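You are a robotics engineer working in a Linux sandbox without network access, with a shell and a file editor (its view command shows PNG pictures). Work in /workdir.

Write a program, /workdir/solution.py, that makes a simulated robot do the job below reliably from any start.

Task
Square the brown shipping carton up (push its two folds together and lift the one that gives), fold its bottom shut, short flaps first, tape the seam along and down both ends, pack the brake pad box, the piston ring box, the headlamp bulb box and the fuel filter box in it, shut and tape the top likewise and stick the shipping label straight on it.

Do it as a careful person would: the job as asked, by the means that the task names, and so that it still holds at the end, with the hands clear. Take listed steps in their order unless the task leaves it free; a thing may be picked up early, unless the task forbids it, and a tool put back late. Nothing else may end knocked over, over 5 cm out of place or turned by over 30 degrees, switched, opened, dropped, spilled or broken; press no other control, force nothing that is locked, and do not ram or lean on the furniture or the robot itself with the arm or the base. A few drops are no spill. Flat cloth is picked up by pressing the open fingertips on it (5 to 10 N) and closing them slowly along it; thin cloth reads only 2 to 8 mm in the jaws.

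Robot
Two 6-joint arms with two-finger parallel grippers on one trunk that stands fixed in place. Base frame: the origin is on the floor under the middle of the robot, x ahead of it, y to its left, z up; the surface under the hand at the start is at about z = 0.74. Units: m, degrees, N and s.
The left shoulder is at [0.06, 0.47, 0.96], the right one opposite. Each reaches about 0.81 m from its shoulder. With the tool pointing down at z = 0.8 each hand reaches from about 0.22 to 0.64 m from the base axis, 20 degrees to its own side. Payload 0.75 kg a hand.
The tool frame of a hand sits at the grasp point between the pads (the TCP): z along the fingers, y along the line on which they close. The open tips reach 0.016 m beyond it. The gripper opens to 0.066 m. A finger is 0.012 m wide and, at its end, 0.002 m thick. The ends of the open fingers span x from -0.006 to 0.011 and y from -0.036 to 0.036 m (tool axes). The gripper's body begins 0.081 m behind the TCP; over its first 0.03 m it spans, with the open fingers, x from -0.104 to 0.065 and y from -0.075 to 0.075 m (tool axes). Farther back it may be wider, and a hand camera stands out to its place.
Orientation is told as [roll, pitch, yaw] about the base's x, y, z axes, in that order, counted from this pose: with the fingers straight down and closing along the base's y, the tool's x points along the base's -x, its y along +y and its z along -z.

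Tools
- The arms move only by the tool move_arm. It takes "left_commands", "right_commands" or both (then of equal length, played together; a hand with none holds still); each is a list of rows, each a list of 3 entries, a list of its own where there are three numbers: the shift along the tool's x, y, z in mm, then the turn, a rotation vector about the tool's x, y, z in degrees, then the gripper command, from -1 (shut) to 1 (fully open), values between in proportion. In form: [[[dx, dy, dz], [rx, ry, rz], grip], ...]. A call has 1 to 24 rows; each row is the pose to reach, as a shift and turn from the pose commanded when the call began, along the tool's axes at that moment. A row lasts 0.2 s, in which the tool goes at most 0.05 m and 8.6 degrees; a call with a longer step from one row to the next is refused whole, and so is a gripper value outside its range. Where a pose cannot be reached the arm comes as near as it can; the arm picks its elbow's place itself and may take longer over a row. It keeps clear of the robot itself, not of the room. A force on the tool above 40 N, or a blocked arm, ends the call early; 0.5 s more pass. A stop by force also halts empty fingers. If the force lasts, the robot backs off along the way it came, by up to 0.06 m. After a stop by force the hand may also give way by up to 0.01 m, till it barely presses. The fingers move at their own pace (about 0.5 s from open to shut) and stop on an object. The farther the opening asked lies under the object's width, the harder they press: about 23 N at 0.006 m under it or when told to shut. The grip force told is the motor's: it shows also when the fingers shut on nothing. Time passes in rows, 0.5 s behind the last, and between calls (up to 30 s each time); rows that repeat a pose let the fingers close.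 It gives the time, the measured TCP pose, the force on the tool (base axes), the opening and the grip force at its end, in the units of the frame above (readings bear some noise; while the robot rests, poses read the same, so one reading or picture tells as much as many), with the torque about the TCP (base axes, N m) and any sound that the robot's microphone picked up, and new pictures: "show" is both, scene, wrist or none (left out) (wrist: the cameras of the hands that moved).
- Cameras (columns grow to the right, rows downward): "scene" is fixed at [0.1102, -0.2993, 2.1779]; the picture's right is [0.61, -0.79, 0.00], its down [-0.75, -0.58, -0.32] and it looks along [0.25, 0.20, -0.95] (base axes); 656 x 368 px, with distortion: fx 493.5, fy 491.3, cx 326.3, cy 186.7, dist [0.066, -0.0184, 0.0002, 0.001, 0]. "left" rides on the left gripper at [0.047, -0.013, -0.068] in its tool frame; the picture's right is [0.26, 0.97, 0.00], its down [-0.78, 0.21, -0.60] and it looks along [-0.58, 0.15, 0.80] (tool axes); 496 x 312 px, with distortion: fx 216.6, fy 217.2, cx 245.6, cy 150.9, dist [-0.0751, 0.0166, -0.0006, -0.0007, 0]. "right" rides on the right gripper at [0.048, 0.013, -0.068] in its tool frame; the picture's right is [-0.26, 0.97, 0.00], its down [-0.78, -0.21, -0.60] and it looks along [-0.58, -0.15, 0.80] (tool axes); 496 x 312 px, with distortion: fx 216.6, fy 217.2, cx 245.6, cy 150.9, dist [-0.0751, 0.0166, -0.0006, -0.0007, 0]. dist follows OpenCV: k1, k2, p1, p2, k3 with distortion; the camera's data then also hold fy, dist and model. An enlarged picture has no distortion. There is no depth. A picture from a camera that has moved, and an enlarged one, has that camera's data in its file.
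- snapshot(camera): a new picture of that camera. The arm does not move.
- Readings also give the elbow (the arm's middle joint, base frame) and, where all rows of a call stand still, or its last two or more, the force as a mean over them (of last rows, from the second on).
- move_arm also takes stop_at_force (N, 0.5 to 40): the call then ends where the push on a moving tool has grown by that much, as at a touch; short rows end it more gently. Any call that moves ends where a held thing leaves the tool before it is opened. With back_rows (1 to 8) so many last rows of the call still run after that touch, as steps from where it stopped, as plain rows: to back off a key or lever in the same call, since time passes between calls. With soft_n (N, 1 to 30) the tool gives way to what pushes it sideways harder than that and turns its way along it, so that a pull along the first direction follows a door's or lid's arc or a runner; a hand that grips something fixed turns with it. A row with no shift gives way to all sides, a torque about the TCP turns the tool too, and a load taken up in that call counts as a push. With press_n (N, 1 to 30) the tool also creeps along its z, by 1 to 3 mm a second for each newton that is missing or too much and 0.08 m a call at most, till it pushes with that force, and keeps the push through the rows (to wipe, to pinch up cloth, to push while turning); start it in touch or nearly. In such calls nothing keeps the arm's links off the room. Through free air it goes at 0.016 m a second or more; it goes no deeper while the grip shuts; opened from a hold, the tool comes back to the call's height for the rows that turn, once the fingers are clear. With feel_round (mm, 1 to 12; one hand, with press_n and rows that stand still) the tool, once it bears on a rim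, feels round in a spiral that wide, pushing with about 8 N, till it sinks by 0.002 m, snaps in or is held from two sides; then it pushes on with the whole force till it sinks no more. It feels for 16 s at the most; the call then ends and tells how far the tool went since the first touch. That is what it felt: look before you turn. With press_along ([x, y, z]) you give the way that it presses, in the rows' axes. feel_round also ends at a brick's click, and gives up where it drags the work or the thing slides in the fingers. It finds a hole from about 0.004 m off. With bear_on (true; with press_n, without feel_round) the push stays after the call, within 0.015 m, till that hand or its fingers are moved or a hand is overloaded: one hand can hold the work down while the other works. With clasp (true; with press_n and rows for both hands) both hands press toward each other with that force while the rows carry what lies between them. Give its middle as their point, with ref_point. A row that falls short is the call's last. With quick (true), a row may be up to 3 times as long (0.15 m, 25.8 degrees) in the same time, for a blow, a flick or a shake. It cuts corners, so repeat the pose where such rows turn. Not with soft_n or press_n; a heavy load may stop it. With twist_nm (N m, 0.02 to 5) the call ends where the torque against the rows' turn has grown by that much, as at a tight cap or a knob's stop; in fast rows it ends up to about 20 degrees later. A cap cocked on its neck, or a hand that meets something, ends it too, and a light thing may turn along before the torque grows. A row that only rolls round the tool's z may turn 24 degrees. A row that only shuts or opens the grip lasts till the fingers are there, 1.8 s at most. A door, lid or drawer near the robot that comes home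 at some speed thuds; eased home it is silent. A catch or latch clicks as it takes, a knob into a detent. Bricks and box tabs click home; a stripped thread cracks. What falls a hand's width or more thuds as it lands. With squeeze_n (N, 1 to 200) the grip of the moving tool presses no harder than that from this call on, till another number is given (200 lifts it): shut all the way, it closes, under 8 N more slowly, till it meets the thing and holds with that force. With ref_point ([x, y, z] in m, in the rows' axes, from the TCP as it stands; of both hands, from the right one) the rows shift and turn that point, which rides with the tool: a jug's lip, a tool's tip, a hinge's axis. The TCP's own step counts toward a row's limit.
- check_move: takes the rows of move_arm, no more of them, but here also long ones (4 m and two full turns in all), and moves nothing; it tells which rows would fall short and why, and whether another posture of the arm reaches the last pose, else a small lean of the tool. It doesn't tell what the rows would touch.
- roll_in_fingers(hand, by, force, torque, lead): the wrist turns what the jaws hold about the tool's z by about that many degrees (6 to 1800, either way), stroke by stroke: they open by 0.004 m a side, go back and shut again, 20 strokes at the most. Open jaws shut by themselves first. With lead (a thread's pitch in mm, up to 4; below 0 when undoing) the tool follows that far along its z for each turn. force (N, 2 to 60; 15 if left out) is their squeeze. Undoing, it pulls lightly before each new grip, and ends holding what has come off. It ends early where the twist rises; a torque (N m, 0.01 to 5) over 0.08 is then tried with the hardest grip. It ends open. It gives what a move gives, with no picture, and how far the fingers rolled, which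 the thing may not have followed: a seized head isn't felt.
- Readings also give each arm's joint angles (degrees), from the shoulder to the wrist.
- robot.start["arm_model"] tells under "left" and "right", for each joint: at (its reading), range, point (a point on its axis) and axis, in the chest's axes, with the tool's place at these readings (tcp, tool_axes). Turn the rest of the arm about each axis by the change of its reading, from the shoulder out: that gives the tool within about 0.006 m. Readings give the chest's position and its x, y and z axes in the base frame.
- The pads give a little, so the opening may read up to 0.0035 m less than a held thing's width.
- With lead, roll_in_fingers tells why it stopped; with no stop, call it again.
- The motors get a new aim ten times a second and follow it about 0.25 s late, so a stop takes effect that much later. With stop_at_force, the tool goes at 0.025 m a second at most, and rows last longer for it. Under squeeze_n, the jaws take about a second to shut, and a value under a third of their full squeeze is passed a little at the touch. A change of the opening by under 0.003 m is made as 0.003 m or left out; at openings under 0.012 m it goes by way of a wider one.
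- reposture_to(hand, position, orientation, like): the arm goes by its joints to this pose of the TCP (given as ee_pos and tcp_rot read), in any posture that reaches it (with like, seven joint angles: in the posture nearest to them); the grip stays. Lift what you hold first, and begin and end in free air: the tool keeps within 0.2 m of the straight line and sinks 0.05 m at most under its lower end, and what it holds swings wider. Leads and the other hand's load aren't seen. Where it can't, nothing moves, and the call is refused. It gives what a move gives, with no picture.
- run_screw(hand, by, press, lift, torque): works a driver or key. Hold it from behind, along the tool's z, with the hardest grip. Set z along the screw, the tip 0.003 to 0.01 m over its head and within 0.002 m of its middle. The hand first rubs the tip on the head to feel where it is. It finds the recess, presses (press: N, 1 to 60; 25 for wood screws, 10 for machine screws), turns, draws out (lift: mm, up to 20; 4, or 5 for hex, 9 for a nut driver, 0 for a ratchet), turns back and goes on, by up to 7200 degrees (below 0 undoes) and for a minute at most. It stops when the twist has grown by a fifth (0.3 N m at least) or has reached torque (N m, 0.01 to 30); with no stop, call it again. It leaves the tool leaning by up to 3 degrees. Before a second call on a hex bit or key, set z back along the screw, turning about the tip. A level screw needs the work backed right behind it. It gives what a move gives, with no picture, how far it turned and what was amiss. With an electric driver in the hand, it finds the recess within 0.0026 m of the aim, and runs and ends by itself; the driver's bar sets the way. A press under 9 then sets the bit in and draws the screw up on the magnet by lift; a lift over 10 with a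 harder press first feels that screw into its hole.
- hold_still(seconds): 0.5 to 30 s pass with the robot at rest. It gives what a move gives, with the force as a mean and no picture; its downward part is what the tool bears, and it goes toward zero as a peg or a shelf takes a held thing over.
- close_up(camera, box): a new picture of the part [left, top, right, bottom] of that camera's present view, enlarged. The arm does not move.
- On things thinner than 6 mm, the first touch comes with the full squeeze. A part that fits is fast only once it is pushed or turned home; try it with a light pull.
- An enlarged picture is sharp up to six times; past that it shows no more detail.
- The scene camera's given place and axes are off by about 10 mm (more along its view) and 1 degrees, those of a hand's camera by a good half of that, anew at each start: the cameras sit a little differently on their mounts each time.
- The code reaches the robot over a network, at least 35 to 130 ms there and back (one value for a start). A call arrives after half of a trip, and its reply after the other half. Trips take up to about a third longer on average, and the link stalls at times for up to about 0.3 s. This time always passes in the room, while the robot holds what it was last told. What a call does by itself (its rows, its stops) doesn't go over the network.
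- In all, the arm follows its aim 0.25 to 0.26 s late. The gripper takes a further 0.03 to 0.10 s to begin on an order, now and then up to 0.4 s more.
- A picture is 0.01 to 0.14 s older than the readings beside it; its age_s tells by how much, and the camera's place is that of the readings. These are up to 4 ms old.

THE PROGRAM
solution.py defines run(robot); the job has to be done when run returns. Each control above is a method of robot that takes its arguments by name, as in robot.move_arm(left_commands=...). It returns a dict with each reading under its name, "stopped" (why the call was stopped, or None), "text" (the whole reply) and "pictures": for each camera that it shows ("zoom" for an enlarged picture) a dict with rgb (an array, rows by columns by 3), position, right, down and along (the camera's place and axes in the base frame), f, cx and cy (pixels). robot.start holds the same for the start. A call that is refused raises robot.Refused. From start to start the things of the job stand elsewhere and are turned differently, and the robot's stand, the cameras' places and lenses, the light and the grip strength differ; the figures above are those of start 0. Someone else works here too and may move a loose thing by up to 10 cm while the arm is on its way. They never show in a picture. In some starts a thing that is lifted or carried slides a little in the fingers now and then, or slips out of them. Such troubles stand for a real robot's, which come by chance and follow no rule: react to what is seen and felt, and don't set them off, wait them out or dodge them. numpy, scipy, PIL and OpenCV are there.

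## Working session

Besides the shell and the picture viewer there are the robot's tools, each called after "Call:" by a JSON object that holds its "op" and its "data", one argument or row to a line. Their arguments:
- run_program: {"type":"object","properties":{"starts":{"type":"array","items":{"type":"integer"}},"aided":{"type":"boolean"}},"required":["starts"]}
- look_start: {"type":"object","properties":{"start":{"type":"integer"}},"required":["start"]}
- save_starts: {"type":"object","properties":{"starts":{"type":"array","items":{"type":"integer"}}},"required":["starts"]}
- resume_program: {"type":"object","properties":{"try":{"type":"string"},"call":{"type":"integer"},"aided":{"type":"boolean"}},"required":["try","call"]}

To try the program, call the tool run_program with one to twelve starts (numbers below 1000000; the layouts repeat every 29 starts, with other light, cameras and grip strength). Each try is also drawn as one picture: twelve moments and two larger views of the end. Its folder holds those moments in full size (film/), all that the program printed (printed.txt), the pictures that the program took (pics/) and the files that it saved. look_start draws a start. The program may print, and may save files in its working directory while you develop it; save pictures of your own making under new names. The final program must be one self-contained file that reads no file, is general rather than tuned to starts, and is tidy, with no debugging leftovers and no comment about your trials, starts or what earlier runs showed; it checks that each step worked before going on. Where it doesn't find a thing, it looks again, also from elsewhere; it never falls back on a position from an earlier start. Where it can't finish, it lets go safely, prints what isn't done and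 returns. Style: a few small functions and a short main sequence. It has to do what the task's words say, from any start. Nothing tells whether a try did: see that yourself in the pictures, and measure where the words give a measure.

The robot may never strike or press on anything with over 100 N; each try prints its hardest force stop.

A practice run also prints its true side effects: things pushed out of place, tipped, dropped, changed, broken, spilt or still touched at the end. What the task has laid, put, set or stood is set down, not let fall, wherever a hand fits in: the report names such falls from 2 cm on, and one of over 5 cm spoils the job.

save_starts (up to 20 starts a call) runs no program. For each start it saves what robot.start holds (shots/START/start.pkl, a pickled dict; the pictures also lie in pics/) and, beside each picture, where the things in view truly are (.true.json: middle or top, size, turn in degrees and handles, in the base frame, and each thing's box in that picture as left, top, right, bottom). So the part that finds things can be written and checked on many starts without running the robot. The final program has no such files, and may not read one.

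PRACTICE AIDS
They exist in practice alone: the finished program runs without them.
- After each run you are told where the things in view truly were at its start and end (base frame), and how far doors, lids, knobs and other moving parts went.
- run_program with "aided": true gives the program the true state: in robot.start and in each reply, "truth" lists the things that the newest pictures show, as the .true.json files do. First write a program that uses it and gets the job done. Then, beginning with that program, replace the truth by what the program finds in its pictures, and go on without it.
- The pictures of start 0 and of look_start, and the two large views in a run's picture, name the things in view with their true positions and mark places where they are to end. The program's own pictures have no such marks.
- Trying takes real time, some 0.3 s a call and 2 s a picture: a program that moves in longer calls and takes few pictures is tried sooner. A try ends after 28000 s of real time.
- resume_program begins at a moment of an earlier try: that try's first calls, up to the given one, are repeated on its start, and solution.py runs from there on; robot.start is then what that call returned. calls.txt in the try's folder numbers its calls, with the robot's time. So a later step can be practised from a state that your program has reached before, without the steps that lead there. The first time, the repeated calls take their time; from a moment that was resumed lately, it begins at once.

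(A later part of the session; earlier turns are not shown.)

```bash
cd /workdir && cat src/dev.py && cat b.py && cat lg.sh && cat ctx.py && cat cal1.py && cat id3.py
```

```text
# ================================================================ development shim (not in the final program)
import pickle, base64, builtins, traceback, time
from PIL import Image
np.set_printoptions(precision=3, suppress=True, linewidth=220)
TRUTH, FRESH, DEV = {}, {}, dict(n=0, step='', shots=0)
def log(*a):
    with open('log.txt', 'a') as f: builtins.print(*a, file=f)
print = log

class Spy:
    """Wraps the robot: counts calls, keeps the truth, saves pictures."""
    def __init__(s, robot): s.robot, s.start, s.Refused = robot, robot.start, robot.Refused; s.note(robot.start)
    def note(s, r):
        if 'left_ee_pos' in r: DEV['last'] = {k: v for k, v in r.items() if k != 'pictures'}
        if r.get('truth') and r.get('pictures'):
            FRESH.clear(); FRESH.update({t['name'].replace('brown shipping carton ', ''): t for t in r['truth']}); TRUTH.update(FRESH)
        return r
    def __getattr__(s, name):
        def f(**k):
            DEV['n'] += 1
            try: r = s.note(getattr(s.robot, name)(**k))
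            except s.Refused as e: log('   REFUSED', DEV['n'], name, str(e)[:300]); raise
            extra = [l for l in r.get('text', '').split('\n') if not l.startswith(('left_', 'right_', 'chest', 'time_s', 'stops so', 'left joints allow', 'right joints allow')) and l.strip()]
            if extra and name not in ('snapshot', 'close_up') and not all(l.startswith('heard') for l in extra): log('   NOTE', DEV['n'], ' | '.join(extra)[:300])
            return r
        return f

def native():
    """Carton from the truth: frame (x to left wall, y to back wall, z to top), shear, flap angles."""
    s = TRUTH['left wall']['now']
    for k in ('back wall', 'right wall', 'left wall'):
        if k in FRESH: s = 180 - FRESH[k]['now'] if k == 'back wall' else FRESH[k]['now']
    e = vec(-np.cos(np.radians(s)), np.sin(np.radians(s)), 0); o = vec(e[1], -e[0], 0)
    mid = {'left': .12 * X + .002 * o, 'right': -.12 * X - .002 * o, 'back': .085 * e + .002 * Y, 'front': -.085 * e - .002 * Y}
    A, B = [], []
    for src in (FRESH, TRUTH):
        for w, p in mid.items():
            if w + ' wall' in src: A.append(p); B.append(src[w + ' wall']['centre'])
            for end, sg in (('top', 1), ('bottom', -1)):
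                if f'{w} {end} flap' in src: A.append(p + sg * Z * (.047 if w in ('left', 'right') else .051)); B.append(src[f'{w} {end} flap']['pivot'])
        if len(A) >= 3 and np.linalg.svd(np.array(A) - np.mean(A, 0))[1][1] > .02: break
    A, B = np.array(A), np.array(B); DEV['stale'] = src is TRUTH
    R = Rotation.align_vectors(B - B.mean(0), A - A.mean(0))[0].as_matrix()
    return pose(B.mean(0) - R @ A.mean(0), R), s

def true_carton(based, guess=None):
    N, s = native(); end = 'top' if based else 'bottom'
    lying = abs(N[2, 2]) < .7
    up = N[:3, 2] * (1 if based else -1)
    if not lying and up[2] < 0: end = 'bottom' if based else 'top'; up = -up
    sx = 1 if N[:3, 0] @ heading(60) > 0 else -1
    x = N[:3, 0] * sx; sy = 1 if np.cross(up, x) @ N[:3, 1] > 0 else -1
    names = ('right', 'left')[::sx] + ('front', 'back')[::sy]
    fl = tuple(TRUTH.get(f'{w} {end} flap', {}).get('now', 0) for w in names)
    DEV['flaps seen'] = np.array([f'{w} {end} flap' in FRESH for w in names])
    if guess is not None and not lying: fl = tuple(f if f'{w} {end} flap' in FRESH else g for f, g, w in zip(fl, guess.flaps, names))
    DEV['tilt'] = round(np.degrees(np.arcsin(abs(N[2, 2])) if lying else np.arccos(min(1, abs(N[2, 2])))), 1); DEV['z'] = N[2, 3].round(3)
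    return Carton(N[0, 3], N[1, 3], azimuth(x), s if sx * sy < 0 else 180 - s, lying, based and end == 'top', fl)

def true_gun(y=Y):
    if 'red tape gun' not in TRUTH:
        t = TRUTH['shipping label']; L = pose(vec(*t['centre'][:2], .778), turn(Z, t['yaw'] + 90)); return L @ pose(vec(-.155, -.164, 0) - GUN_HANDLE)
    t = TRUTH['red tape gun']; h = np.array(t['handles'][0]); d = unit(np.array(t['centre']) - h)
    z = unit(np.cross(d, y)); R = np.column_stack([d, np.cross(z, d), z]) @ turn(Z, -10.25)
    return pose(h - R @ GUN_HANDLE, R)

def show(c): return f'({c.x:.3f},{c.y:.3f}) az {c.az:.0f} sh {c.shear:.0f}{" lying" * bool(c.lying)}{" based" * bool(c.based)}' + (f' tilt {DEV.get("tilt")} z {DEV.get("z")}' if DEV.get('tilt', 0) > .5 else '') + (f' fl {np.round(c.flaps).astype(int)}' if max(abs(f - 90) for f in c.flaps) > 1.5 else '')

def inside(c):
    out = []
    for k in GOODS:
        if k in TRUTH and c.based:
            p = at(inv(c.frame), TRUTH[k]['centre'])
            if abs(p[0]) < .15 and abs(p[1]) < .12: out.append(f'{k.split()[-2]}{"" if k in FRESH else "?"} {(p * 1000).round().astype(int)} y{wrapped(TRUTH[k]["yaw"] - c.az, 180):.0f}' + (f' t{TRUTH[k]["tilt"]}' if TRUTH[k]['tilt'] else ''))
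    return ' '.join(out)

def changed(t):
    t = t.replace('?', '').replace('-0', '0'); same = t == DEV.get('inside'); DEV['inside'] = t; return '' if same else t

class TruthSight:
    def __init__(s, robot): s.robot = robot; s.view = robot.snapshot(camera='scene')['pictures']['scene']
    def hidden(s, points, centres, radii):
        eye = s.view['position']; d = points - eye; L = norm(d, axis=1); d /= L[:, None]
        t = np.clip(d @ (centres - eye).T, 0, L[:, None])
        return (norm(eye + d[:, None] * t[..., None] - centres, axis=-1) < radii + .02).any(1)
    def shot(s, tag, centre=None, size=.3):
        p = s.robot.snapshot(camera='scene')['pictures']['scene']; fresh = dict(FRESH); out = dict(scene=p)
        if centre is not None and SAVE:
            d = centre - p['position']; u = vec(d @ p['right'], d @ p['down']) / (d @ p['along']) * p['f'] + (p['cx'], p['cy']); r = size / norm(d) * p['f']
            H, W = p['rgb'].shape[:2]
            out['zoom'] = s.robot.close_up(camera='scene', box=[int(max(0, u[0] - r)), int(max(0, u[1] - r * .75)), int(min(W, u[0] + r)), int(min(H, u[1] + r * .75))])['pictures']['zoom']
            FRESH.update(fresh)
        if SAVE:
            name = f'{DEV["n"]:04d}_{DEV["step"]}_{tag}'; Image.fromarray(out.get('zoom', p)['rgb']).save(name + '.png')
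            pickle.dump(dict(out, truth=dict(TRUTH), fresh=dict(FRESH), last=DEV['last'], guess=DEV.get('guess')), open(name + '.pkl', 'wb'))
    def carton(s, guess, *others):
        DEV['guess'] = [dict(g.__dict__) for g in (guess, *others)]
        s.shot('carton', guess.level[:3, 3]); c = true_carton(guess.based or any(o.based for o in others), guess); log(DEV['n'], 'look', show(c), inside(c)); return c
    def flat_carton(s): s.shot('flat'); return true_carton(False)
    def gun(s): s.shot('gun'); return true_gun()
    def held_gun(s, guess): DEV['guess'] = guess; s.shot('held', at(guess, (-.08, .03, 0)), .2); return true_gun(guess[:3, 1])
    def goods(s):
        s.shot('goods'); return {k: pose(TRUTH[k]['centre'], turn(Z, TRUTH[k]['yaw'])) for k in GOODS}
    def box(s, k):
        DEV['guess'] = k; s.shot('box', vec(*TRUTH[k]['centre']), .15); return pose(TRUTH[k]['centre'], turn(Z, TRUTH[k]['yaw']))
    def label(s):
        t = TRUTH['shipping label']; return pose(t['centre'], turn(Z, t['yaw'] + 90))
if 'Sight' not in globals() or USE_TRUTH: Sight = TruthSight

def see(job, tag, size=.2, up=.06):
    if "DRY" in globals(): return
    global SAVE; was, SAVE = SAVE, True; TruthSight.shot(job.sight, tag, job.carton.level[:3, 3] + up * Z, size); SAVE = was

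def probe(arms, tag=''):
    job = DEV['job']
    if 'DRY' in globals(): return
    arms.robot.snapshot(camera='scene'); c = true_carton(job.carton.based); S = inv(c.level); r = arms.reading
    hands = [f'{h[0].upper()} {(at(S, arms.pose(h)[:3, 3]) * 1000).round().astype(int)} F{(S[:3, :3] @ r[h + "_ft_force"]).round().astype(int)} g{arms.opening(h) * 1000:.0f}' for h in SIDE]
    now = show(c); same = now == DEV.get('shown'); DEV['shown'] = now
    hands = [t for h, t in zip(SIDE, hands) if DEV.get(h) is None or norm(DEV[h] - arms.pose(h)[:3, 3]) > .002]; DEV.update({h: arms.pose(h)[:3, 3] for h in SIDE})
    if DEV['step'] == 'tape_seam': hands = []
    log(' ', DEV['n'], tag, *hands, '' if same else now, changed(inside(c)) if DEV['step'] == 'pack' else '', *([DEV['extra'](arms, c)] if DEV.get('extra') else []))

def gun_extra(arms, c):
    if arms.opening(LEFT) > .05 or arms.opening(LEFT) < .01 or 'red tape gun' not in FRESH: return ''
    G = inv(c.frame) @ true_gun(-arms.pose(LEFT)[:3, 1]); x = G[:3, 0]; H = inv(true_gun(-arms.pose(LEFT)[:3, 1])) @ arms.pose(LEFT)
    h = ' '.join(l[7:] for l in arms.reading['text'].splitlines() if l.startswith('heard'))
    E = at(inv(c.frame) @ arms.pose(LEFT), arms.tool[LEFT])
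    return f'GUN {(G[:3, 3] * 1000).round().astype(int)} est {(E * 1000).round().astype(int)} lean {np.degrees(np.arctan2(-x[0], -x[2])):.0f} side {np.degrees(np.arcsin(-x[1])):.0f} piv {np.degrees(np.arctan2(H[0, 2], -H[2, 2])):.0f} tw {np.degrees(np.arcsin(H[1, 2])):.0f} F{(c.frame[:3, :3].T @ arms.reading["left_ft_force"]).round().astype(int)} d{(following(LEFT, arms.aim[LEFT], arms.joints(LEFT)) - arms.joints(LEFT)).round().astype(int)} {h}'
def label_extra(arms, c):
    l = FRESH.get('shipping label')
    return l and f"LABEL {(at(inv(c.frame), l['centre']) * 1000).round().astype(int)} yaw {wrapped(l['yaw'] + 90 - c.az, 180):.0f} tilt {l['tilt']}"
DEV['extra'] = lambda arms, c: (label_extra if 'label' in DEV['step'] else gun_extra)(arms, c)

_play = Arms.play
def play(s, rows, **o):
    if DEV['step'] not in VERBOSE or 'DRY' in globals(): return _play(s, rows, **o)
    n = len(next(iter(rows.values())))
    for k in range(0, n, CHUNK):
        try: _play(s, {h: f[k:k + CHUNK] for h, f in rows.items()}, **o)
        finally:
            if not DEV.get('quiet'): probe(s)
Arms.play = play
_reach = Arms.reach
def reach(s, *a, **k):
    DEV['quiet'] = True
    try: _reach(s, *a, **k)
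    finally: DEV['quiet'] = False
    if DEV['step'] in VERBOSE: probe(s, 'reached')
Arms.reach = reach
_swing = Arms.swing
def swing(s, *a, **k):
    DEV['quiet'] = True
    try: _swing(s, *a, **k)
    finally: DEV['quiet'] = False
Arms.swing = swing

def run(robot):
    robot = Spy(robot); job = DEV['job'] = Job(robot); first = 0
    if 'STATE' in globals():
        st = pickle.loads(base64.b64decode(STATE)); first = st['k']; DEV['n'] += st['n']
        job.__dict__.update(st['job']); job.arms.__dict__.update(st['arms']); TRUTH.update({**st['truth'], **TRUTH})
        if job.carton: job.carton = Carton(**job.carton)
        if 'sight' in st and not USE_TRUTH: job.sight.__dict__.update(st['sight'])
    for k, step in list(enumerate(STEPS + (None,)))[first:]:
        j = {a: b for a, b in job.__dict__.items() if a not in ('arms', 'sight')}
        if job.carton: j['carton'] = dict(job.carton.__dict__)
        with open('state.pkl', 'ab') as f: pickle.dump(dict(k=k, n=DEV['n'], job=j, truth=dict(TRUTH), q={h: job.arms.joints(h) for h in SIDE}, arms={a: b for a, b in job.arms.__dict__.items() if a not in ('robot', 'reading')}, sight={a: b for a, b in job.sight.__dict__.items() if a not in ('robot', 'arms', 'view')}), f)
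        if step is None or k > LAST: break
        DEV['step'] = step.__name__; log(f'== {k} {step.__name__} call {DEV["n"]} t={job.arms.reading["time_s"]}')
        try: step(job)
        except Exception: log(traceback.format_exc()[-400:]); break
    log('== end call', DEV['n'], 't', job.arms.reading['time_s'])
#!/usr/bin/env python3
"""Builds solution.py for development: b.py [-r RUN[:START] STEP] [-l LAST] [-v step,step] [-c CHUNK] [-s] [-p] [-x extra.py]"""
import argparse, glob, pickle, base64, os
a = argparse.ArgumentParser(); a.add_argument('-r', nargs=2); a.add_argument('-l', type=int, default=99); a.add_argument('-v', default='none'); a.add_argument('-c', type=int, default=24)
a.add_argument('-s', action='store_true'); a.add_argument('-p', action='store_true'); a.add_argument('-x'); a.add_argument('-o', default='solution.py'); a = a.parse_args()
R = lambda f: open('/workdir/src/' + f).read() if os.path.exists('/workdir/src/' + f) else ''
head = f'\nVERBOSE, CHUNK, LAST, SAVE, USE_TRUTH = {a.v.split(",")!r}, {a.c}, {a.l}, {a.s}, {not a.p}\n'
if a.r:
    n, _, st = a.r[0].partition(":"); d = glob.glob(f"/workdir/runs/{int(n):03d}_" + (f"start{st}" if st else "*"))[0]; f = open(d + '/state.pkl', 'rb'); got = None
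    while True:
        try: s = pickle.load(f)
        except EOFError: break
        if s['k'] == int(a.r[1]): got = s
    head += 'STATE = ' + repr(base64.b64encode(pickle.dumps(got))) + '\n'; print('resume', os.path.basename(d), 'call', got['n'])
open('/workdir/' + a.o, 'w').write(R('core.py') + R('things.py') + R('see.py') + R('job.py') + head + R('dev.py') + (open(a.x).read() if a.x else ''))
#!/bin/bash
# lg.sh [run] : logs of a run, shortened
r=${1:-$(ls runs | tail -1 | cut -c1-3)}
for d in runs/${r}_*; do echo "# $d"; sed -e 's/ tilt 0.0//; s/ fl \[0 0 0 0\]//; s/; the commanded pose is now the measured one//; s/  */ /g; s/\[ /[/g' $d/log.txt | cut -c1-${W:-170} | grep -v '^ *[~^]*$' | head -${N:-70}; done
import pickle, glob, sys, time, os, json
import numpy as np
np.set_printoptions(precision=3, suppress=True, linewidth=220)
R_ = lambda f: open('/workdir/src/' + f).read()
VERBOSE, CHUNK, LAST, SAVE, USE_TRUTH = [], 24, 99, False, True
exec(R_('core.py') + R_('things.py') + R_('see.py') + R_('job.py') + R_('dev.py').replace('print = log', ''))
cv2.setNumThreads(1)
from sheet import sheet as montage
def set_truth(truth, fresh=None):
    TRUTH.clear(); TRUTH.update(truth); FRESH.clear(); FRESH.update(truth if fresh is None else fresh)
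def given(p): return pose(p['position'], np.column_stack([p[w] for w in ('right', 'down', 'along')]))
def draw(view, faces, im=None, col=(0, 255, 0), k=1):
    if im is None: im = cv2.resize(view.rgb.clip(0, 255).astype(np.uint8), None, fx=k, fy=k, interpolation=cv2.INTER_CUBIC)
    w = view.outline(faces)[0]
    for p in view.pixels(w @ np.reshape(faces, (-1, 3))):
        if abs(p).max() < 5000: cv2.circle(im, tuple(((p + .5) * k - .5).round().astype(int).tolist()), 1, col, -1)
    return im
def delta(p): return pose(p[:3], cv2.Rodrigues(np.radians(p[3:6]))[0])
def true_label(): t = TRUTH['shipping label']; return pose(t['centre'], turn(Z, t['yaw'] + 90))
def world():
    faces = carton_faces(replace(true_carton(False), shear=FLAT), vec(0,0,2))
    for k in GOODS:
        if k in TRUTH: faces += block(pose(TRUTH[k]['centre'], turn(Z, TRUTH[k]['yaw'])), GOODS[k])
    if 'shipping label' in TRUTH: faces += sheet(true_label(), LABEL)
    return np.array(faces)
def start_truth(s):
    T = json.load(open(glob.glob(f'shots/{s}/pics/*scene*.true.json')[0])); T = T if isinstance(T, list) else T.get('things', T)
    set_truth({t['name'].replace('brown shipping carton ', ''): t for t in T}); return pickle.load(open(f'shots/{s}/start.pkl', 'rb'))
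def cover(v, last):
    for hand in SIDE:
        c, r = arm_balls(hand, np.delete(last[hand + '_joint angles'], 2).astype(float))
        for p, a in zip(v.pixels(c), r * v.focal[0] / norm(c - v.eye, axis=1)): cv2.circle(v.covered, p.round().astype(int).tolist(), int(a), 1, -1)
def scene_fix(v, faces):
    """Transform that takes the given scene camera to the true one."""
    pivot = vec(.45, 0, .75)
    def move(p): return pose(pivot) @ delta(p) @ pose(-pivot)
    shape = lambda p: at(move(p), faces)
    best = []
    for seed in range(6):
        p = (seed > 0) * np.random.default_rng(seed).normal(size=6) * vec(.015, .015, .003, .2, .2, .5)
        p = v.improve(shape, p, vec(.02, .02, .01, .3, .3, 1), COARSE, count=600)
        p = v.refine(shape, p, (.008, .008, .012, .4, .4, .8), count=400, cost=lambda p: ((p[..., 3:5] / .5) ** 2).sum(-1) * .5); best.append((v.support(shape(p)), p))
    return inv(move(max(best, key=lambda b: b[0])[1]))
exec(os.environ.get('SET', ''))
exec(open('ctx.py').read())
import json
def delta(p): return pose(p[:3], cv2.Rodrigues(np.radians(p[3:6]))[0])
C = pickle.load(open('v/cams3.pkl', 'rb'))
print('FK vs reading', np.max([apart(joint_frames(d['hand'], d['q'])[2], d['pose']) for d in C[1:]], 0))
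MOUNT = {d['hand']: inv(d['pose']) @ d['read'] for d in C[1:]}
LAY = []
for s in range(29):
    T = json.load(open(glob.glob(f'shots/{s}/pics/*scene*.true.json')[0])); T = T if isinstance(T, list) else T.get('things', T)
    set_truth({t['name'].replace('brown shipping carton ', ''): t for t in T}); LAY.append(true_carton(False))
SD = vec(.005, .005, .005, .4, .4, .4, 1.3, .8, .8, 2.5, 1.5, 2.5)
def jac(f, n): f0 = f(np.zeros(n)); return np.array([(f(np.eye(n)[k] * 1e-3) - f0) / 1e-3 for k in range(n)]).T
def view_pose(hand, c, az, tilt, roll, dist):
    target = c.point(.06 * SIDE[hand], 0, 0); s = SIDE[hand]
    R = lean(azimuth(target - SHOULDER[hand]) + s * az, tilt, s * roll)
    return pose(target - R @ vec(-.4 * dist, 0, dist), R)
def info(hand, c, spec):
    f = view_pose(hand, c, *spec); q = postures(hand, f)[0]
    if f[2, 3] < .86 or not .25 < stretch(hand, f) < .585 or not .22 < f[0, 3] < .56 or min(*(q - LOWEST), *(HIGHEST - q)) < 6 or abs(q[4]) < 20: return None
    P = c.point(*np.array(list(product((-.2, .035, .2), (-.135, 0, .135), (.005,)))).T[:, 0]); P = at(c.level, list(product((-.2, -.08, .035, .2), (-.135, 0, .135), (.005,))))
    L = at(inv(f @ MOUNT[hand]), P); uv = L[:, :2] / L[:, 2:] * 217; P = P[(L[:, 2] > .05) & (abs(uv[:, 0]) < 240) & (uv[:, 1] > -150) & (uv[:, 1] < 60)]
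    if len(P) < 7: return None
    def g(p):
        L = at(inv(joint_frames(hand, q + p[6:12] * SD[6:])[2] @ MOUNT[hand] @ delta(p[:6] * SD[:6])) @ c.level @ delta(vec(p[12] * .03, p[13] * .03, 0, 0, 0, p[14] * 3)) @ inv(c.level), P); return (L[:, :2] / L[:, 2:] * 217).ravel()
    J = jac(g, 15) / 1.2; return J.T @ J
def work(hand, c):
    s = SIDE[hand]; out = []
    for p, az, tilt, roll in (((.38, .08, .87), -80, 55, 0), ((.38, .1, .8), -110, 70, 180), ((.4, .15, .76), -90, 15, 0), ((.4, .05, .95), -45, 20, 90), ((.4, .35, .78), 0, 10, 180), ((.5, .45, .82), 0, 68, -90), ((.35, 0, .9), 0, 45, 0)):
        q = postures(hand, within_reach(hand, pose(vec(*p) * (1, s, 1), lean(az * s, tilt, roll * s))))[0]
        out.append(jac(lambda p: at(c.level @ inv(c.level @ delta(vec(p[12] * .03, p[13] * .03, 0, 0, 0, p[14] * 3))), joint_frames(hand, q + p[6:12] * SD[6:])[2][:3, 3]), 15))
    q = postures(hand, pose((.4, .25 * s, .85), DOWN))[0]; ref = jac(lambda p: joint_frames(hand, q + p[6:12] * SD[6:])[2][:3, 3], 15) / .003
    return np.vstack(out), np.eye(15) + ref.T @ ref
CASES = [(h, LAY[k]) for h in SIDE for k in np.argsort([c.y for c in LAY])[[0, 14, 28]].tolist() + np.argsort([c.x for c in LAY])[[0, 28]].tolist()]
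W = [work(*case) for case in CASES]
specs = list(product((-60, -30, 0, 30, 60), (-15, 0, 20, 40, 55), (0, 60, -60, 120, -120, 160, -160), (.2, .26)))
I = {}
for sp in specs:
    got = [info(h, c, sp) for h, c in CASES]
    if sum(g is None for g in got) <= 2: I[sp] = [0 if g is None else g for g in got]
print(len(I), 'feasible')
def rms(ch): return np.array([np.sqrt(np.trace(w @ inv(p + sum(I[s][k] for s in ch)) @ w.T) / 7) * 1000 for k, (w, p) in enumerate(W)])
ch = []
for n in range(7):
    ch.append(min(I, key=lambda s: rms(ch + [s]).mean()))
    for k in range(len(ch)): ch[k] = min(I, key=lambda s: rms(ch[:k] + [s] + ch[k + 1:]).mean())
    print(n + 1, rms(ch).round(1), ch, [sum(np.isscalar(g) for g in I[s]) for s in ch])
exec(open('id1.py').read().split("if __name__")[0])
exec(open('id2.py').read().split("for st in")[0].split('\n',1)[1])
import os
if not os.path.exists('v/obs.pkl'):
    O = {}
    for st in (0, 3, 15):
        D = pickle.load(open(f'runs/130_start{st}/ident.pkl', 'rb')); C = pickle.load(open(f'v/cams{st}.pkl', 'rb')); faces = world(D[-1]['truth'])
        for d, c in zip(D[1:], C[1:]):
            v = View(d['pic']); v.frame = c['cam']; v.eye = v.frame[:3, 3]
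            cov = cv2.dilate((v.rgb.max(2) < 50).astype(np.uint8), np.ones((5, 5)))
            P = v.outline(faces)[0] @ faces.reshape(-1, 3); px = v.pixels(P); ok = (px > 0).all(1) & (px < (495, 311)).all(1) & (at(inv(v.frame), P)[:, 2] > .05)
            P, px = P[ok], px[ok]; ok = cov[px[:, 1].astype(int), px[:, 0].astype(int)] == 0; P = P[ok]; P = P[np.linspace(0, len(P) - 1, 20).astype(int)]
            L = at(inv(v.frame), P); c['P'], c['uv'] = P, L[:, :2] / L[:, 2:]
        O[st] = C[1:]
    pickle.dump(O, open('v/obs.pkl', 'wb'))
O = pickle.load(open('v/obs.pkl', 'rb'))
for st in O:
    for hand in SIDE:
        V = [d for d in O[st] if d['hand'] == hand]
        for d in V: d['mount'] = inv(joint_frames(hand, d['q'])[2]) @ d['read']; d['g'] = grav(hand, d['q'])
        qm = np.mean([d['q'] for d in V], 0)
        def res(p, mode):
            out = []
            for d in V:
                dq = p[6:12].copy(); q = np.radians(d['q'] - qm)
                if 'g' in mode: dq += p[12:18] * np.tanh(d['g'] / .05)
                if 's' in mode: dq += p[18:24] * q
                if 'c' in mode: dq += p[24:30] * (np.cos(q) - 1)
                cam = joint_frames(hand, d['q'] + dq)[2] @ delta(np.r_[p[:3] / 1000, p[3:6]]) @ d['mount']
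                L = at(inv(cam), d['P']); out.append((L[:, :2] / L[:, 2:] * (1 + p[30] / 100 * ('f' in mode)) - d['uv']) * 217)
            return np.array(out)
        print('start', st, hand, 'raw rms', res(np.zeros(31), '').std().round(2))
        for mode in ('', 'f', 'g', 's', 'sc'):
            r = so.least_squares(lambda p: np.r_[res(p, mode).ravel() / 3, p[:3] / 5, p[3:6] / .7, p[6:] / 3], np.zeros(31), loss='soft_l1', f_scale=1); e = res(r.x, mode)
            print('  ', mode.ljust(3), 'med', np.median(np.sqrt((e ** 2).mean((1, 2)))).round(2), 'mount', r.x[:6].round(1), 'off', r.x[6:12].round(1), *[f'{m} {r.x[12 + 6 * k:18 + 6 * k].round(1)}' for k, m in enumerate('gsc') if m in mode], r.x[30].round(1))
            if mode == '': off = r.x[6:12]
        E = []
        for f in (pose((.33, .13 * SIDE[hand], 1.02), DOWN), pose((.4, .1 * SIDE[hand], .8), DOWN), pose((.4, .4 * SIDE[hand], .8), DOWN), pose((.4, .1 * SIDE[hand], .85), lean(0, 50)), pose((.4, .1 * SIDE[hand], .85), lean(-90 * SIDE[hand], 50))):
            q = postures(hand, f)[0]; E.append(((joint_frames(hand, q + off)[2] - f)[:3, 3] * 1000).round())
        print('     tip error', *E)
```

View /workdir/start0/pics/000_scene.png

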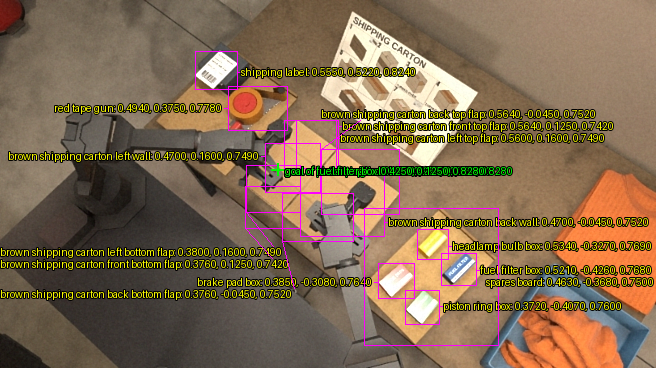

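View /workdir/start0/pics/000_right.png

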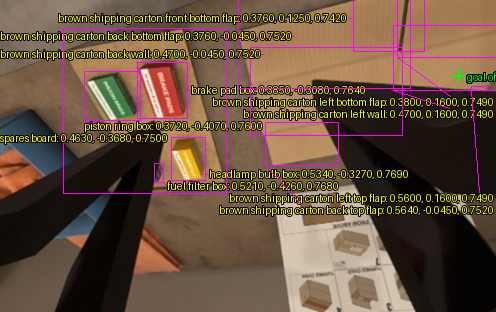

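View /workdir/start0/pics/000_left.png

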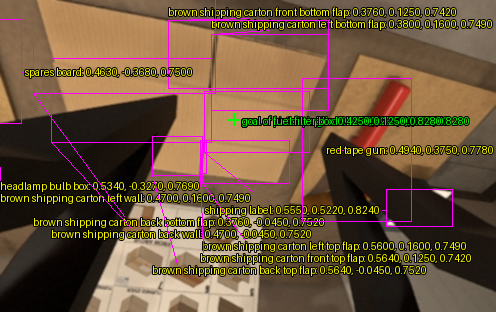

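```bash
cd /workdir && cat id1.py && cat id2.py && ls runs/130_start0 | head -30 && cat x13.py | head -60; cat sheet.py; cat ev1.py; cat fix.py
```

```text
exec(open('ctx.py').read())
import scipy.optimize as so
from scipy.ndimage import map_coordinates
def world(truth):
    set_truth(truth); N, s = native()
    c = true_carton(False); f = np.array(carton_faces(c)); f = f + (N[2, 3] - c.level[2, 3]) * Z
    # only the upper layer of the flat carton
    faces = [q + .002 * Z for q in f if q[:, 2].mean() > .746]
    for k in GOODS: faces += block(pose(TRUTH[k]['centre'], turn(Z, TRUTH[k]['yaw'])), GOODS[k])
    t = TRUTH['shipping label']; faces.append(panel(pose(t['centre'], turn(Z, t['yaw'] + 90)), LABEL[0] * vec(-.5, .5), LABEL[1] * vec(-.5, .5)))
    return np.array(faces)
def delta(p): return pose(p[:3], cv2.Rodrigues(np.radians(p[3:6]))[0])
def polish(v, shape, p, spread, level=0):
    w, d = v.outline(shape(p)); maps = v.edge_maps()[level]
    def cost(x):
        px = v.pixels(w @ np.reshape(shape(p + x * spread), (-1, 3)))
        return -map_coordinates(maps, [d, px[:, 1] + 1, px[:, 0] + 1], order=1).sum()
    r = so.minimize(cost, 0 * spread, method='Powell', options=dict(xtol=1e-2, ftol=1e-4)); return p + r.x * spread, -r.fun
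def locate(v, faces, scale=1, start=np.zeros(6)):
    # the world is moved about a point in view; gives the true camera
    d = v.frame[:3, 2]; pivot = v.eye + d * min((v.eye[2] - .75) / -d[2], 2.5)
    def move(p): return pose(pivot) @ delta(np.r_[p[:3], p[3:6]]) @ pose(-pivot)
    shape = lambda p: at(move(p), faces)
    best = []
    for seed in range(3):
        p = start + (seed > 0) * np.random.default_rng(seed).normal(size=6) * vec(.01, .01, .003, 1, 1, 1)
        for level, s, n in ((2, 1, 1500), (1, .4, 500), (1, .25, 300), (0, .12, 300), (0, .06, 300)):
            p = v.improve(shape, p, s * scale * vec(.018, .018, .008, 2.5, 2.5, 2.5), level, n, 6)
        best.append((v.score(shape(p)), p))
    p = max(best, key=lambda b: b[0])[1]
    p, sc = polish(v, shape, p, vec(.001, .001, .001, .3, .3, .3))
    return inv(move(p)) @ v.frame, shape(p), sc
if __name__ == '__main__':
  for st in sys.argv[1:]:
    D = pickle.load(open(f'runs/130_start{st}/ident.pkl', 'rb')); faces = world(D[-1]['truth']); ims = []; labs = []
    for k, d in enumerate(D):
        v = View(d['pic'])
        if k: v.covered = cv2.dilate(cv2.morphologyEx((v.rgb.max(2) < 50).astype(np.uint8), cv2.MORPH_OPEN, np.ones((7, 7))), np.ones((9, 9)))
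        cam, f, sc = locate(v, faces); d['cam'], d['read'], d['score'] = cam, v.frame, sc
        ims.append(draw(v, f)); E = inv(v.frame) @ cam; labs.append(f'{k} {sc:.0f} {(E[:3,3]*1000).round()} {turn_vector(E[:3,:3]).round(1)}')
    pickle.dump([{a: b for a, b in d.items() if a not in ('pic', 'truth')} for d in D], open(f'v/cams{st}.pkl', 'wb'))
    sheet(ims[:1] + ims[1::4], 3, f'v/a{st}.png', (620, 390), labs[:1] + labs[1::4])
exec(open('ctx.py').read())
import scipy.optimize as so
def delta(p): return pose(p[:3], cv2.Rodrigues(np.radians(p[3:6]))[0])
def grav(hand, q):
    ax, pts, f = joint_frames(hand, q); masses = [((pts[1] + pts[2]) / 2, 1.5, 1), ((pts[2] + pts[3]) / 2, 1.0, 2), (at(f, (0, 0, -.13)), .9, 5)]
    return vec(*[sum(ax[j] @ np.cross(c - pts[j], -9.8 * m * Z) for c, m, k in masses if k >= j) for j in range(6)])
for st in (0, 3, 15):
    D = pickle.load(open(f'v/cams{st}.pkl', 'rb'))
    for hand in SIDE:
        V = [d for d in D if d['hand'] == hand]
        def res(p, mode):
            out = []
            for d in V:
                mount = inv(joint_frames(hand, d['q'])[2]) @ d['read']; g = grav(hand, d['q'])
                dq = p[6:12].copy()
                if 'g' in mode: dq += p[12:18] * np.tanh(g / .05)
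                if 'l' in mode: dq += p[18:24] * g
                if 'f' in mode: dq += p[24:30] * np.sign(d['aim'] - d['q'])
                cam = joint_frames(hand, d['q'] + dq)[2] @ delta(np.r_[p[:3] / 1000, p[3:6]]) @ mount
                H = inv(cam @ inv(mount)) @ d['cam'] @ inv(mount); out.append(np.r_[H[:3, 3] * 1000, turn_vector(H[:3, :3]) * 4])
            return np.array(out)
        print('start', st, hand, 'raw mean', res(np.zeros(30), '').mean(0).round(1), 'sd', res(np.zeros(30), '').std(0).round(1))
        for mode in ('', 'g', 'gl', 'glf'):
            r = so.least_squares(lambda p: np.r_[res(p, mode).ravel(), p[:3] / 5, p[3:6] / .7, p[6:] / 3], np.zeros(30), loss='soft_l1', f_scale=2)
            print('  ', mode.ljust(3), 'mad', (1.48 * np.median(abs(res(r.x, mode)), 0)).round(1), 'mount', r.x[:6].round(1), 'off', r.x[6:12].round(1), *[f'{m} {r.x[12 + 6 * k:18 + 6 * k].round(1)}' for k, m in enumerate('glf') if m in mode])
calls.txt
film
film.png
ident.pkl
log.txt
pics
printed.txt
solution.py
state.pkl
def ident(job):
    arms, rng, out = job.arms, np.random.default_rng(1), []
    out.append(dict(hand='scene', pic=arms.robot.snapshot(camera='scene')['pictures']['scene'], truth=dict(TRUTH)))
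    goods = np.mean([f[:3, 3] for f in job.goods.values()], 0); flat = job.carton.point(0, 0, 0)
    for hand in (RIGHT, LEFT):
        home = arms.joints(hand); n = 0
        while n < 22:
            target = (goods, flat)[n % 2] if hand == RIGHT else (flat, (flat + job.label[:3, 3]) / 2)[n % 2]
            R = lean(azimuth(target - SHOULDER[hand]) + rng.uniform(-70, 70), rng.choice([0, 10, 20, 40, 55]), rng.choice([0, 0, 90, -90, 180]))
            along = R @ vec(-.58, .15 * SIDE[hand], .8)
            if along[2] > -.55: continue
            eye = target + rng.uniform(-.03, .03, 3) - along * rng.uniform(.24, .36)
            f = pose(eye - R @ vec(.047, 0, -.084), R)
            if f[2, 3] < .87 or stretch(hand, f) > .57 or stretch(hand, f) < .25 or f[0, 3] > .55 or f[0, 3] < .22: continue
            q = postures(hand, f)[0]
            if min(*(q - LOWEST), *(HIGHEST - q)) < 6 or abs(q[4]) < 20 or arms.clearance(hand, [q]) < .03: continue
            try:
                arms.swing(hand, q); arms.reach({hand: f}, tolerance=.02); arms.wait(.6)
            except Trouble as t: log(t); continue
            r = arms.robot.snapshot(camera=hand); n += 1
            out.append(dict(hand=hand, pic=r['pictures'][hand], q=arms.joints(hand), aim=following(hand, arms.aim[hand], arms.joints(hand)), pose=arms.pose(hand), truth=dict(TRUTH)))
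            if n in (5, 6): arms.grip({hand: SHUT if n == 5 else OPEN})
        arms.swing(hand, home)
    pickle.dump(out, open('ident.pkl', 'wb'))
STEPS = (survey, ident)
import numpy as np, cv2
from PIL import Image
def sheet(ims, cols, out, size=(480,360), labels=None):
    t=[]
    for k,i in enumerate(ims):
        if i.ndim==2: i=np.dstack([i]*3)
        s=min(size[0]/i.shape[1], size[1]/i.shape[0]); i=cv2.resize(np.ascontiguousarray(i).astype(np.uint8),None,fx=s,fy=s,interpolation=cv2.INTER_AREA if s<1 else cv2.INTER_CUBIC)
        c=np.zeros((size[1],size[0],3),np.uint8); c[:i.shape[0],:i.shape[1]]=i[:size[1],:size[0]]
        if labels: cv2.putText(c,str(labels[k]),(3,13),0,.42,(0,255,255),1)
        t.append(c)
    while len(t)%cols: t.append(t[0]*0)
    Image.fromarray(np.vstack([np.hstack(t[k:k+cols]) for k in range(0,len(t),cols)])).save(out)
exec(open('ctx.py').read())
F = pickle.load(open('v/fix.pkl', 'rb'))
files = sorted(f for r in ('115', '122', '123', '124', '125', '126', '128', '129') for f in glob.glob(f'runs/{r}_start*/*carton.pkl'))
part = int(sys.argv[1]); ims, labs = [], []
files = [f for f in files if re.search(os.environ.get('PAT', '.'), f)]
for f in files[part::2]:
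    d = pickle.load(open(f, 'rb')); s = int(f.split('/')[1].split('start')[1]); set_truth(d['truth'], d['fresh'])
    if not d.get('guess'): continue
    gs = [Carton(**g) for g in d['guess']]; t = true_carton(any(g.based for g in gs), gs[0]); tilt = DEV['tilt']
    if tilt > 5 or DEV['stale']: continue
    v = View(d['zoom'], F[s] @ given(d['zoom'])); cover(v, d['last']); t0 = time.time()
    if gs[0].lying and not gs[0].based and 'square_up' in f: gs = [replace(gs[0], shear=sh) for sh in (2, 25, 57, 90)]
    if 'tip_over' in f and len(gs) > 1: gs.append(Carton(.48, gs[0].y, 90, flaps=(90,) * 4))
    loose = (0, 1) if 'short' in f else (2, 3) if re.search('long|spread|pack', f) else ()
    if 'long' in f and gs[0].shut: gs.append(replace(gs[0], flaps=(90, 90, 53, -20)))
    c, m = max((v.carton(g, loose) for g in gs), key=lambda r: r[1])
    e = vec(1000 * (c.x - t.x), 1000 * (c.y - t.y), wrapped(c.az - t.az, 180), c.shear - t.shear, *np.subtract(c.flaps, t.flaps))
    e[4:] *= DEV['flaps seen'] * (not t.lying)
    bad = (c.lying != t.lying) or (abs(e) > (5, 5, 2, 4, 8, 8, 8, 8)).any()
    print('*' if bad else ' ', f[5:-11].replace('start', ''), 'L' * int(t.lying) + 'B' * int(t.based), f'm{m:.0f}/{v.support(carton_faces(t, v.eye)):.0f}', e.round().astype(int), f'{time.time() - t0:.1f}s', f'tilt {tilt}' * bool(tilt > 2))
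    if bad: ims.append(draw(v, carton_faces(t, v.eye), draw(v, carton_faces(c, v.eye)), (255, 0, 0))); labs.append(f[5:-11])
if ims: montage(ims[:12], 3, f'v/a{part}.png', (656, 373), labs)
exec(open('ctx.py').read())
F = {}
for s in range(29):
    st = start_truth(s); p = st['pictures']['scene']; v = View(p, given(p)); cover(v, st); F[s] = scene_fix(v, world()); E = inv(given(p)) @ F[s] @ given(p)
    print(s, (E[:3, 3] * 1000).round(), turn_vector(E[:3, :3]).round(1), end=' | ')
pickle.dump(F, open('v/fix.pkl', 'wb'))
```

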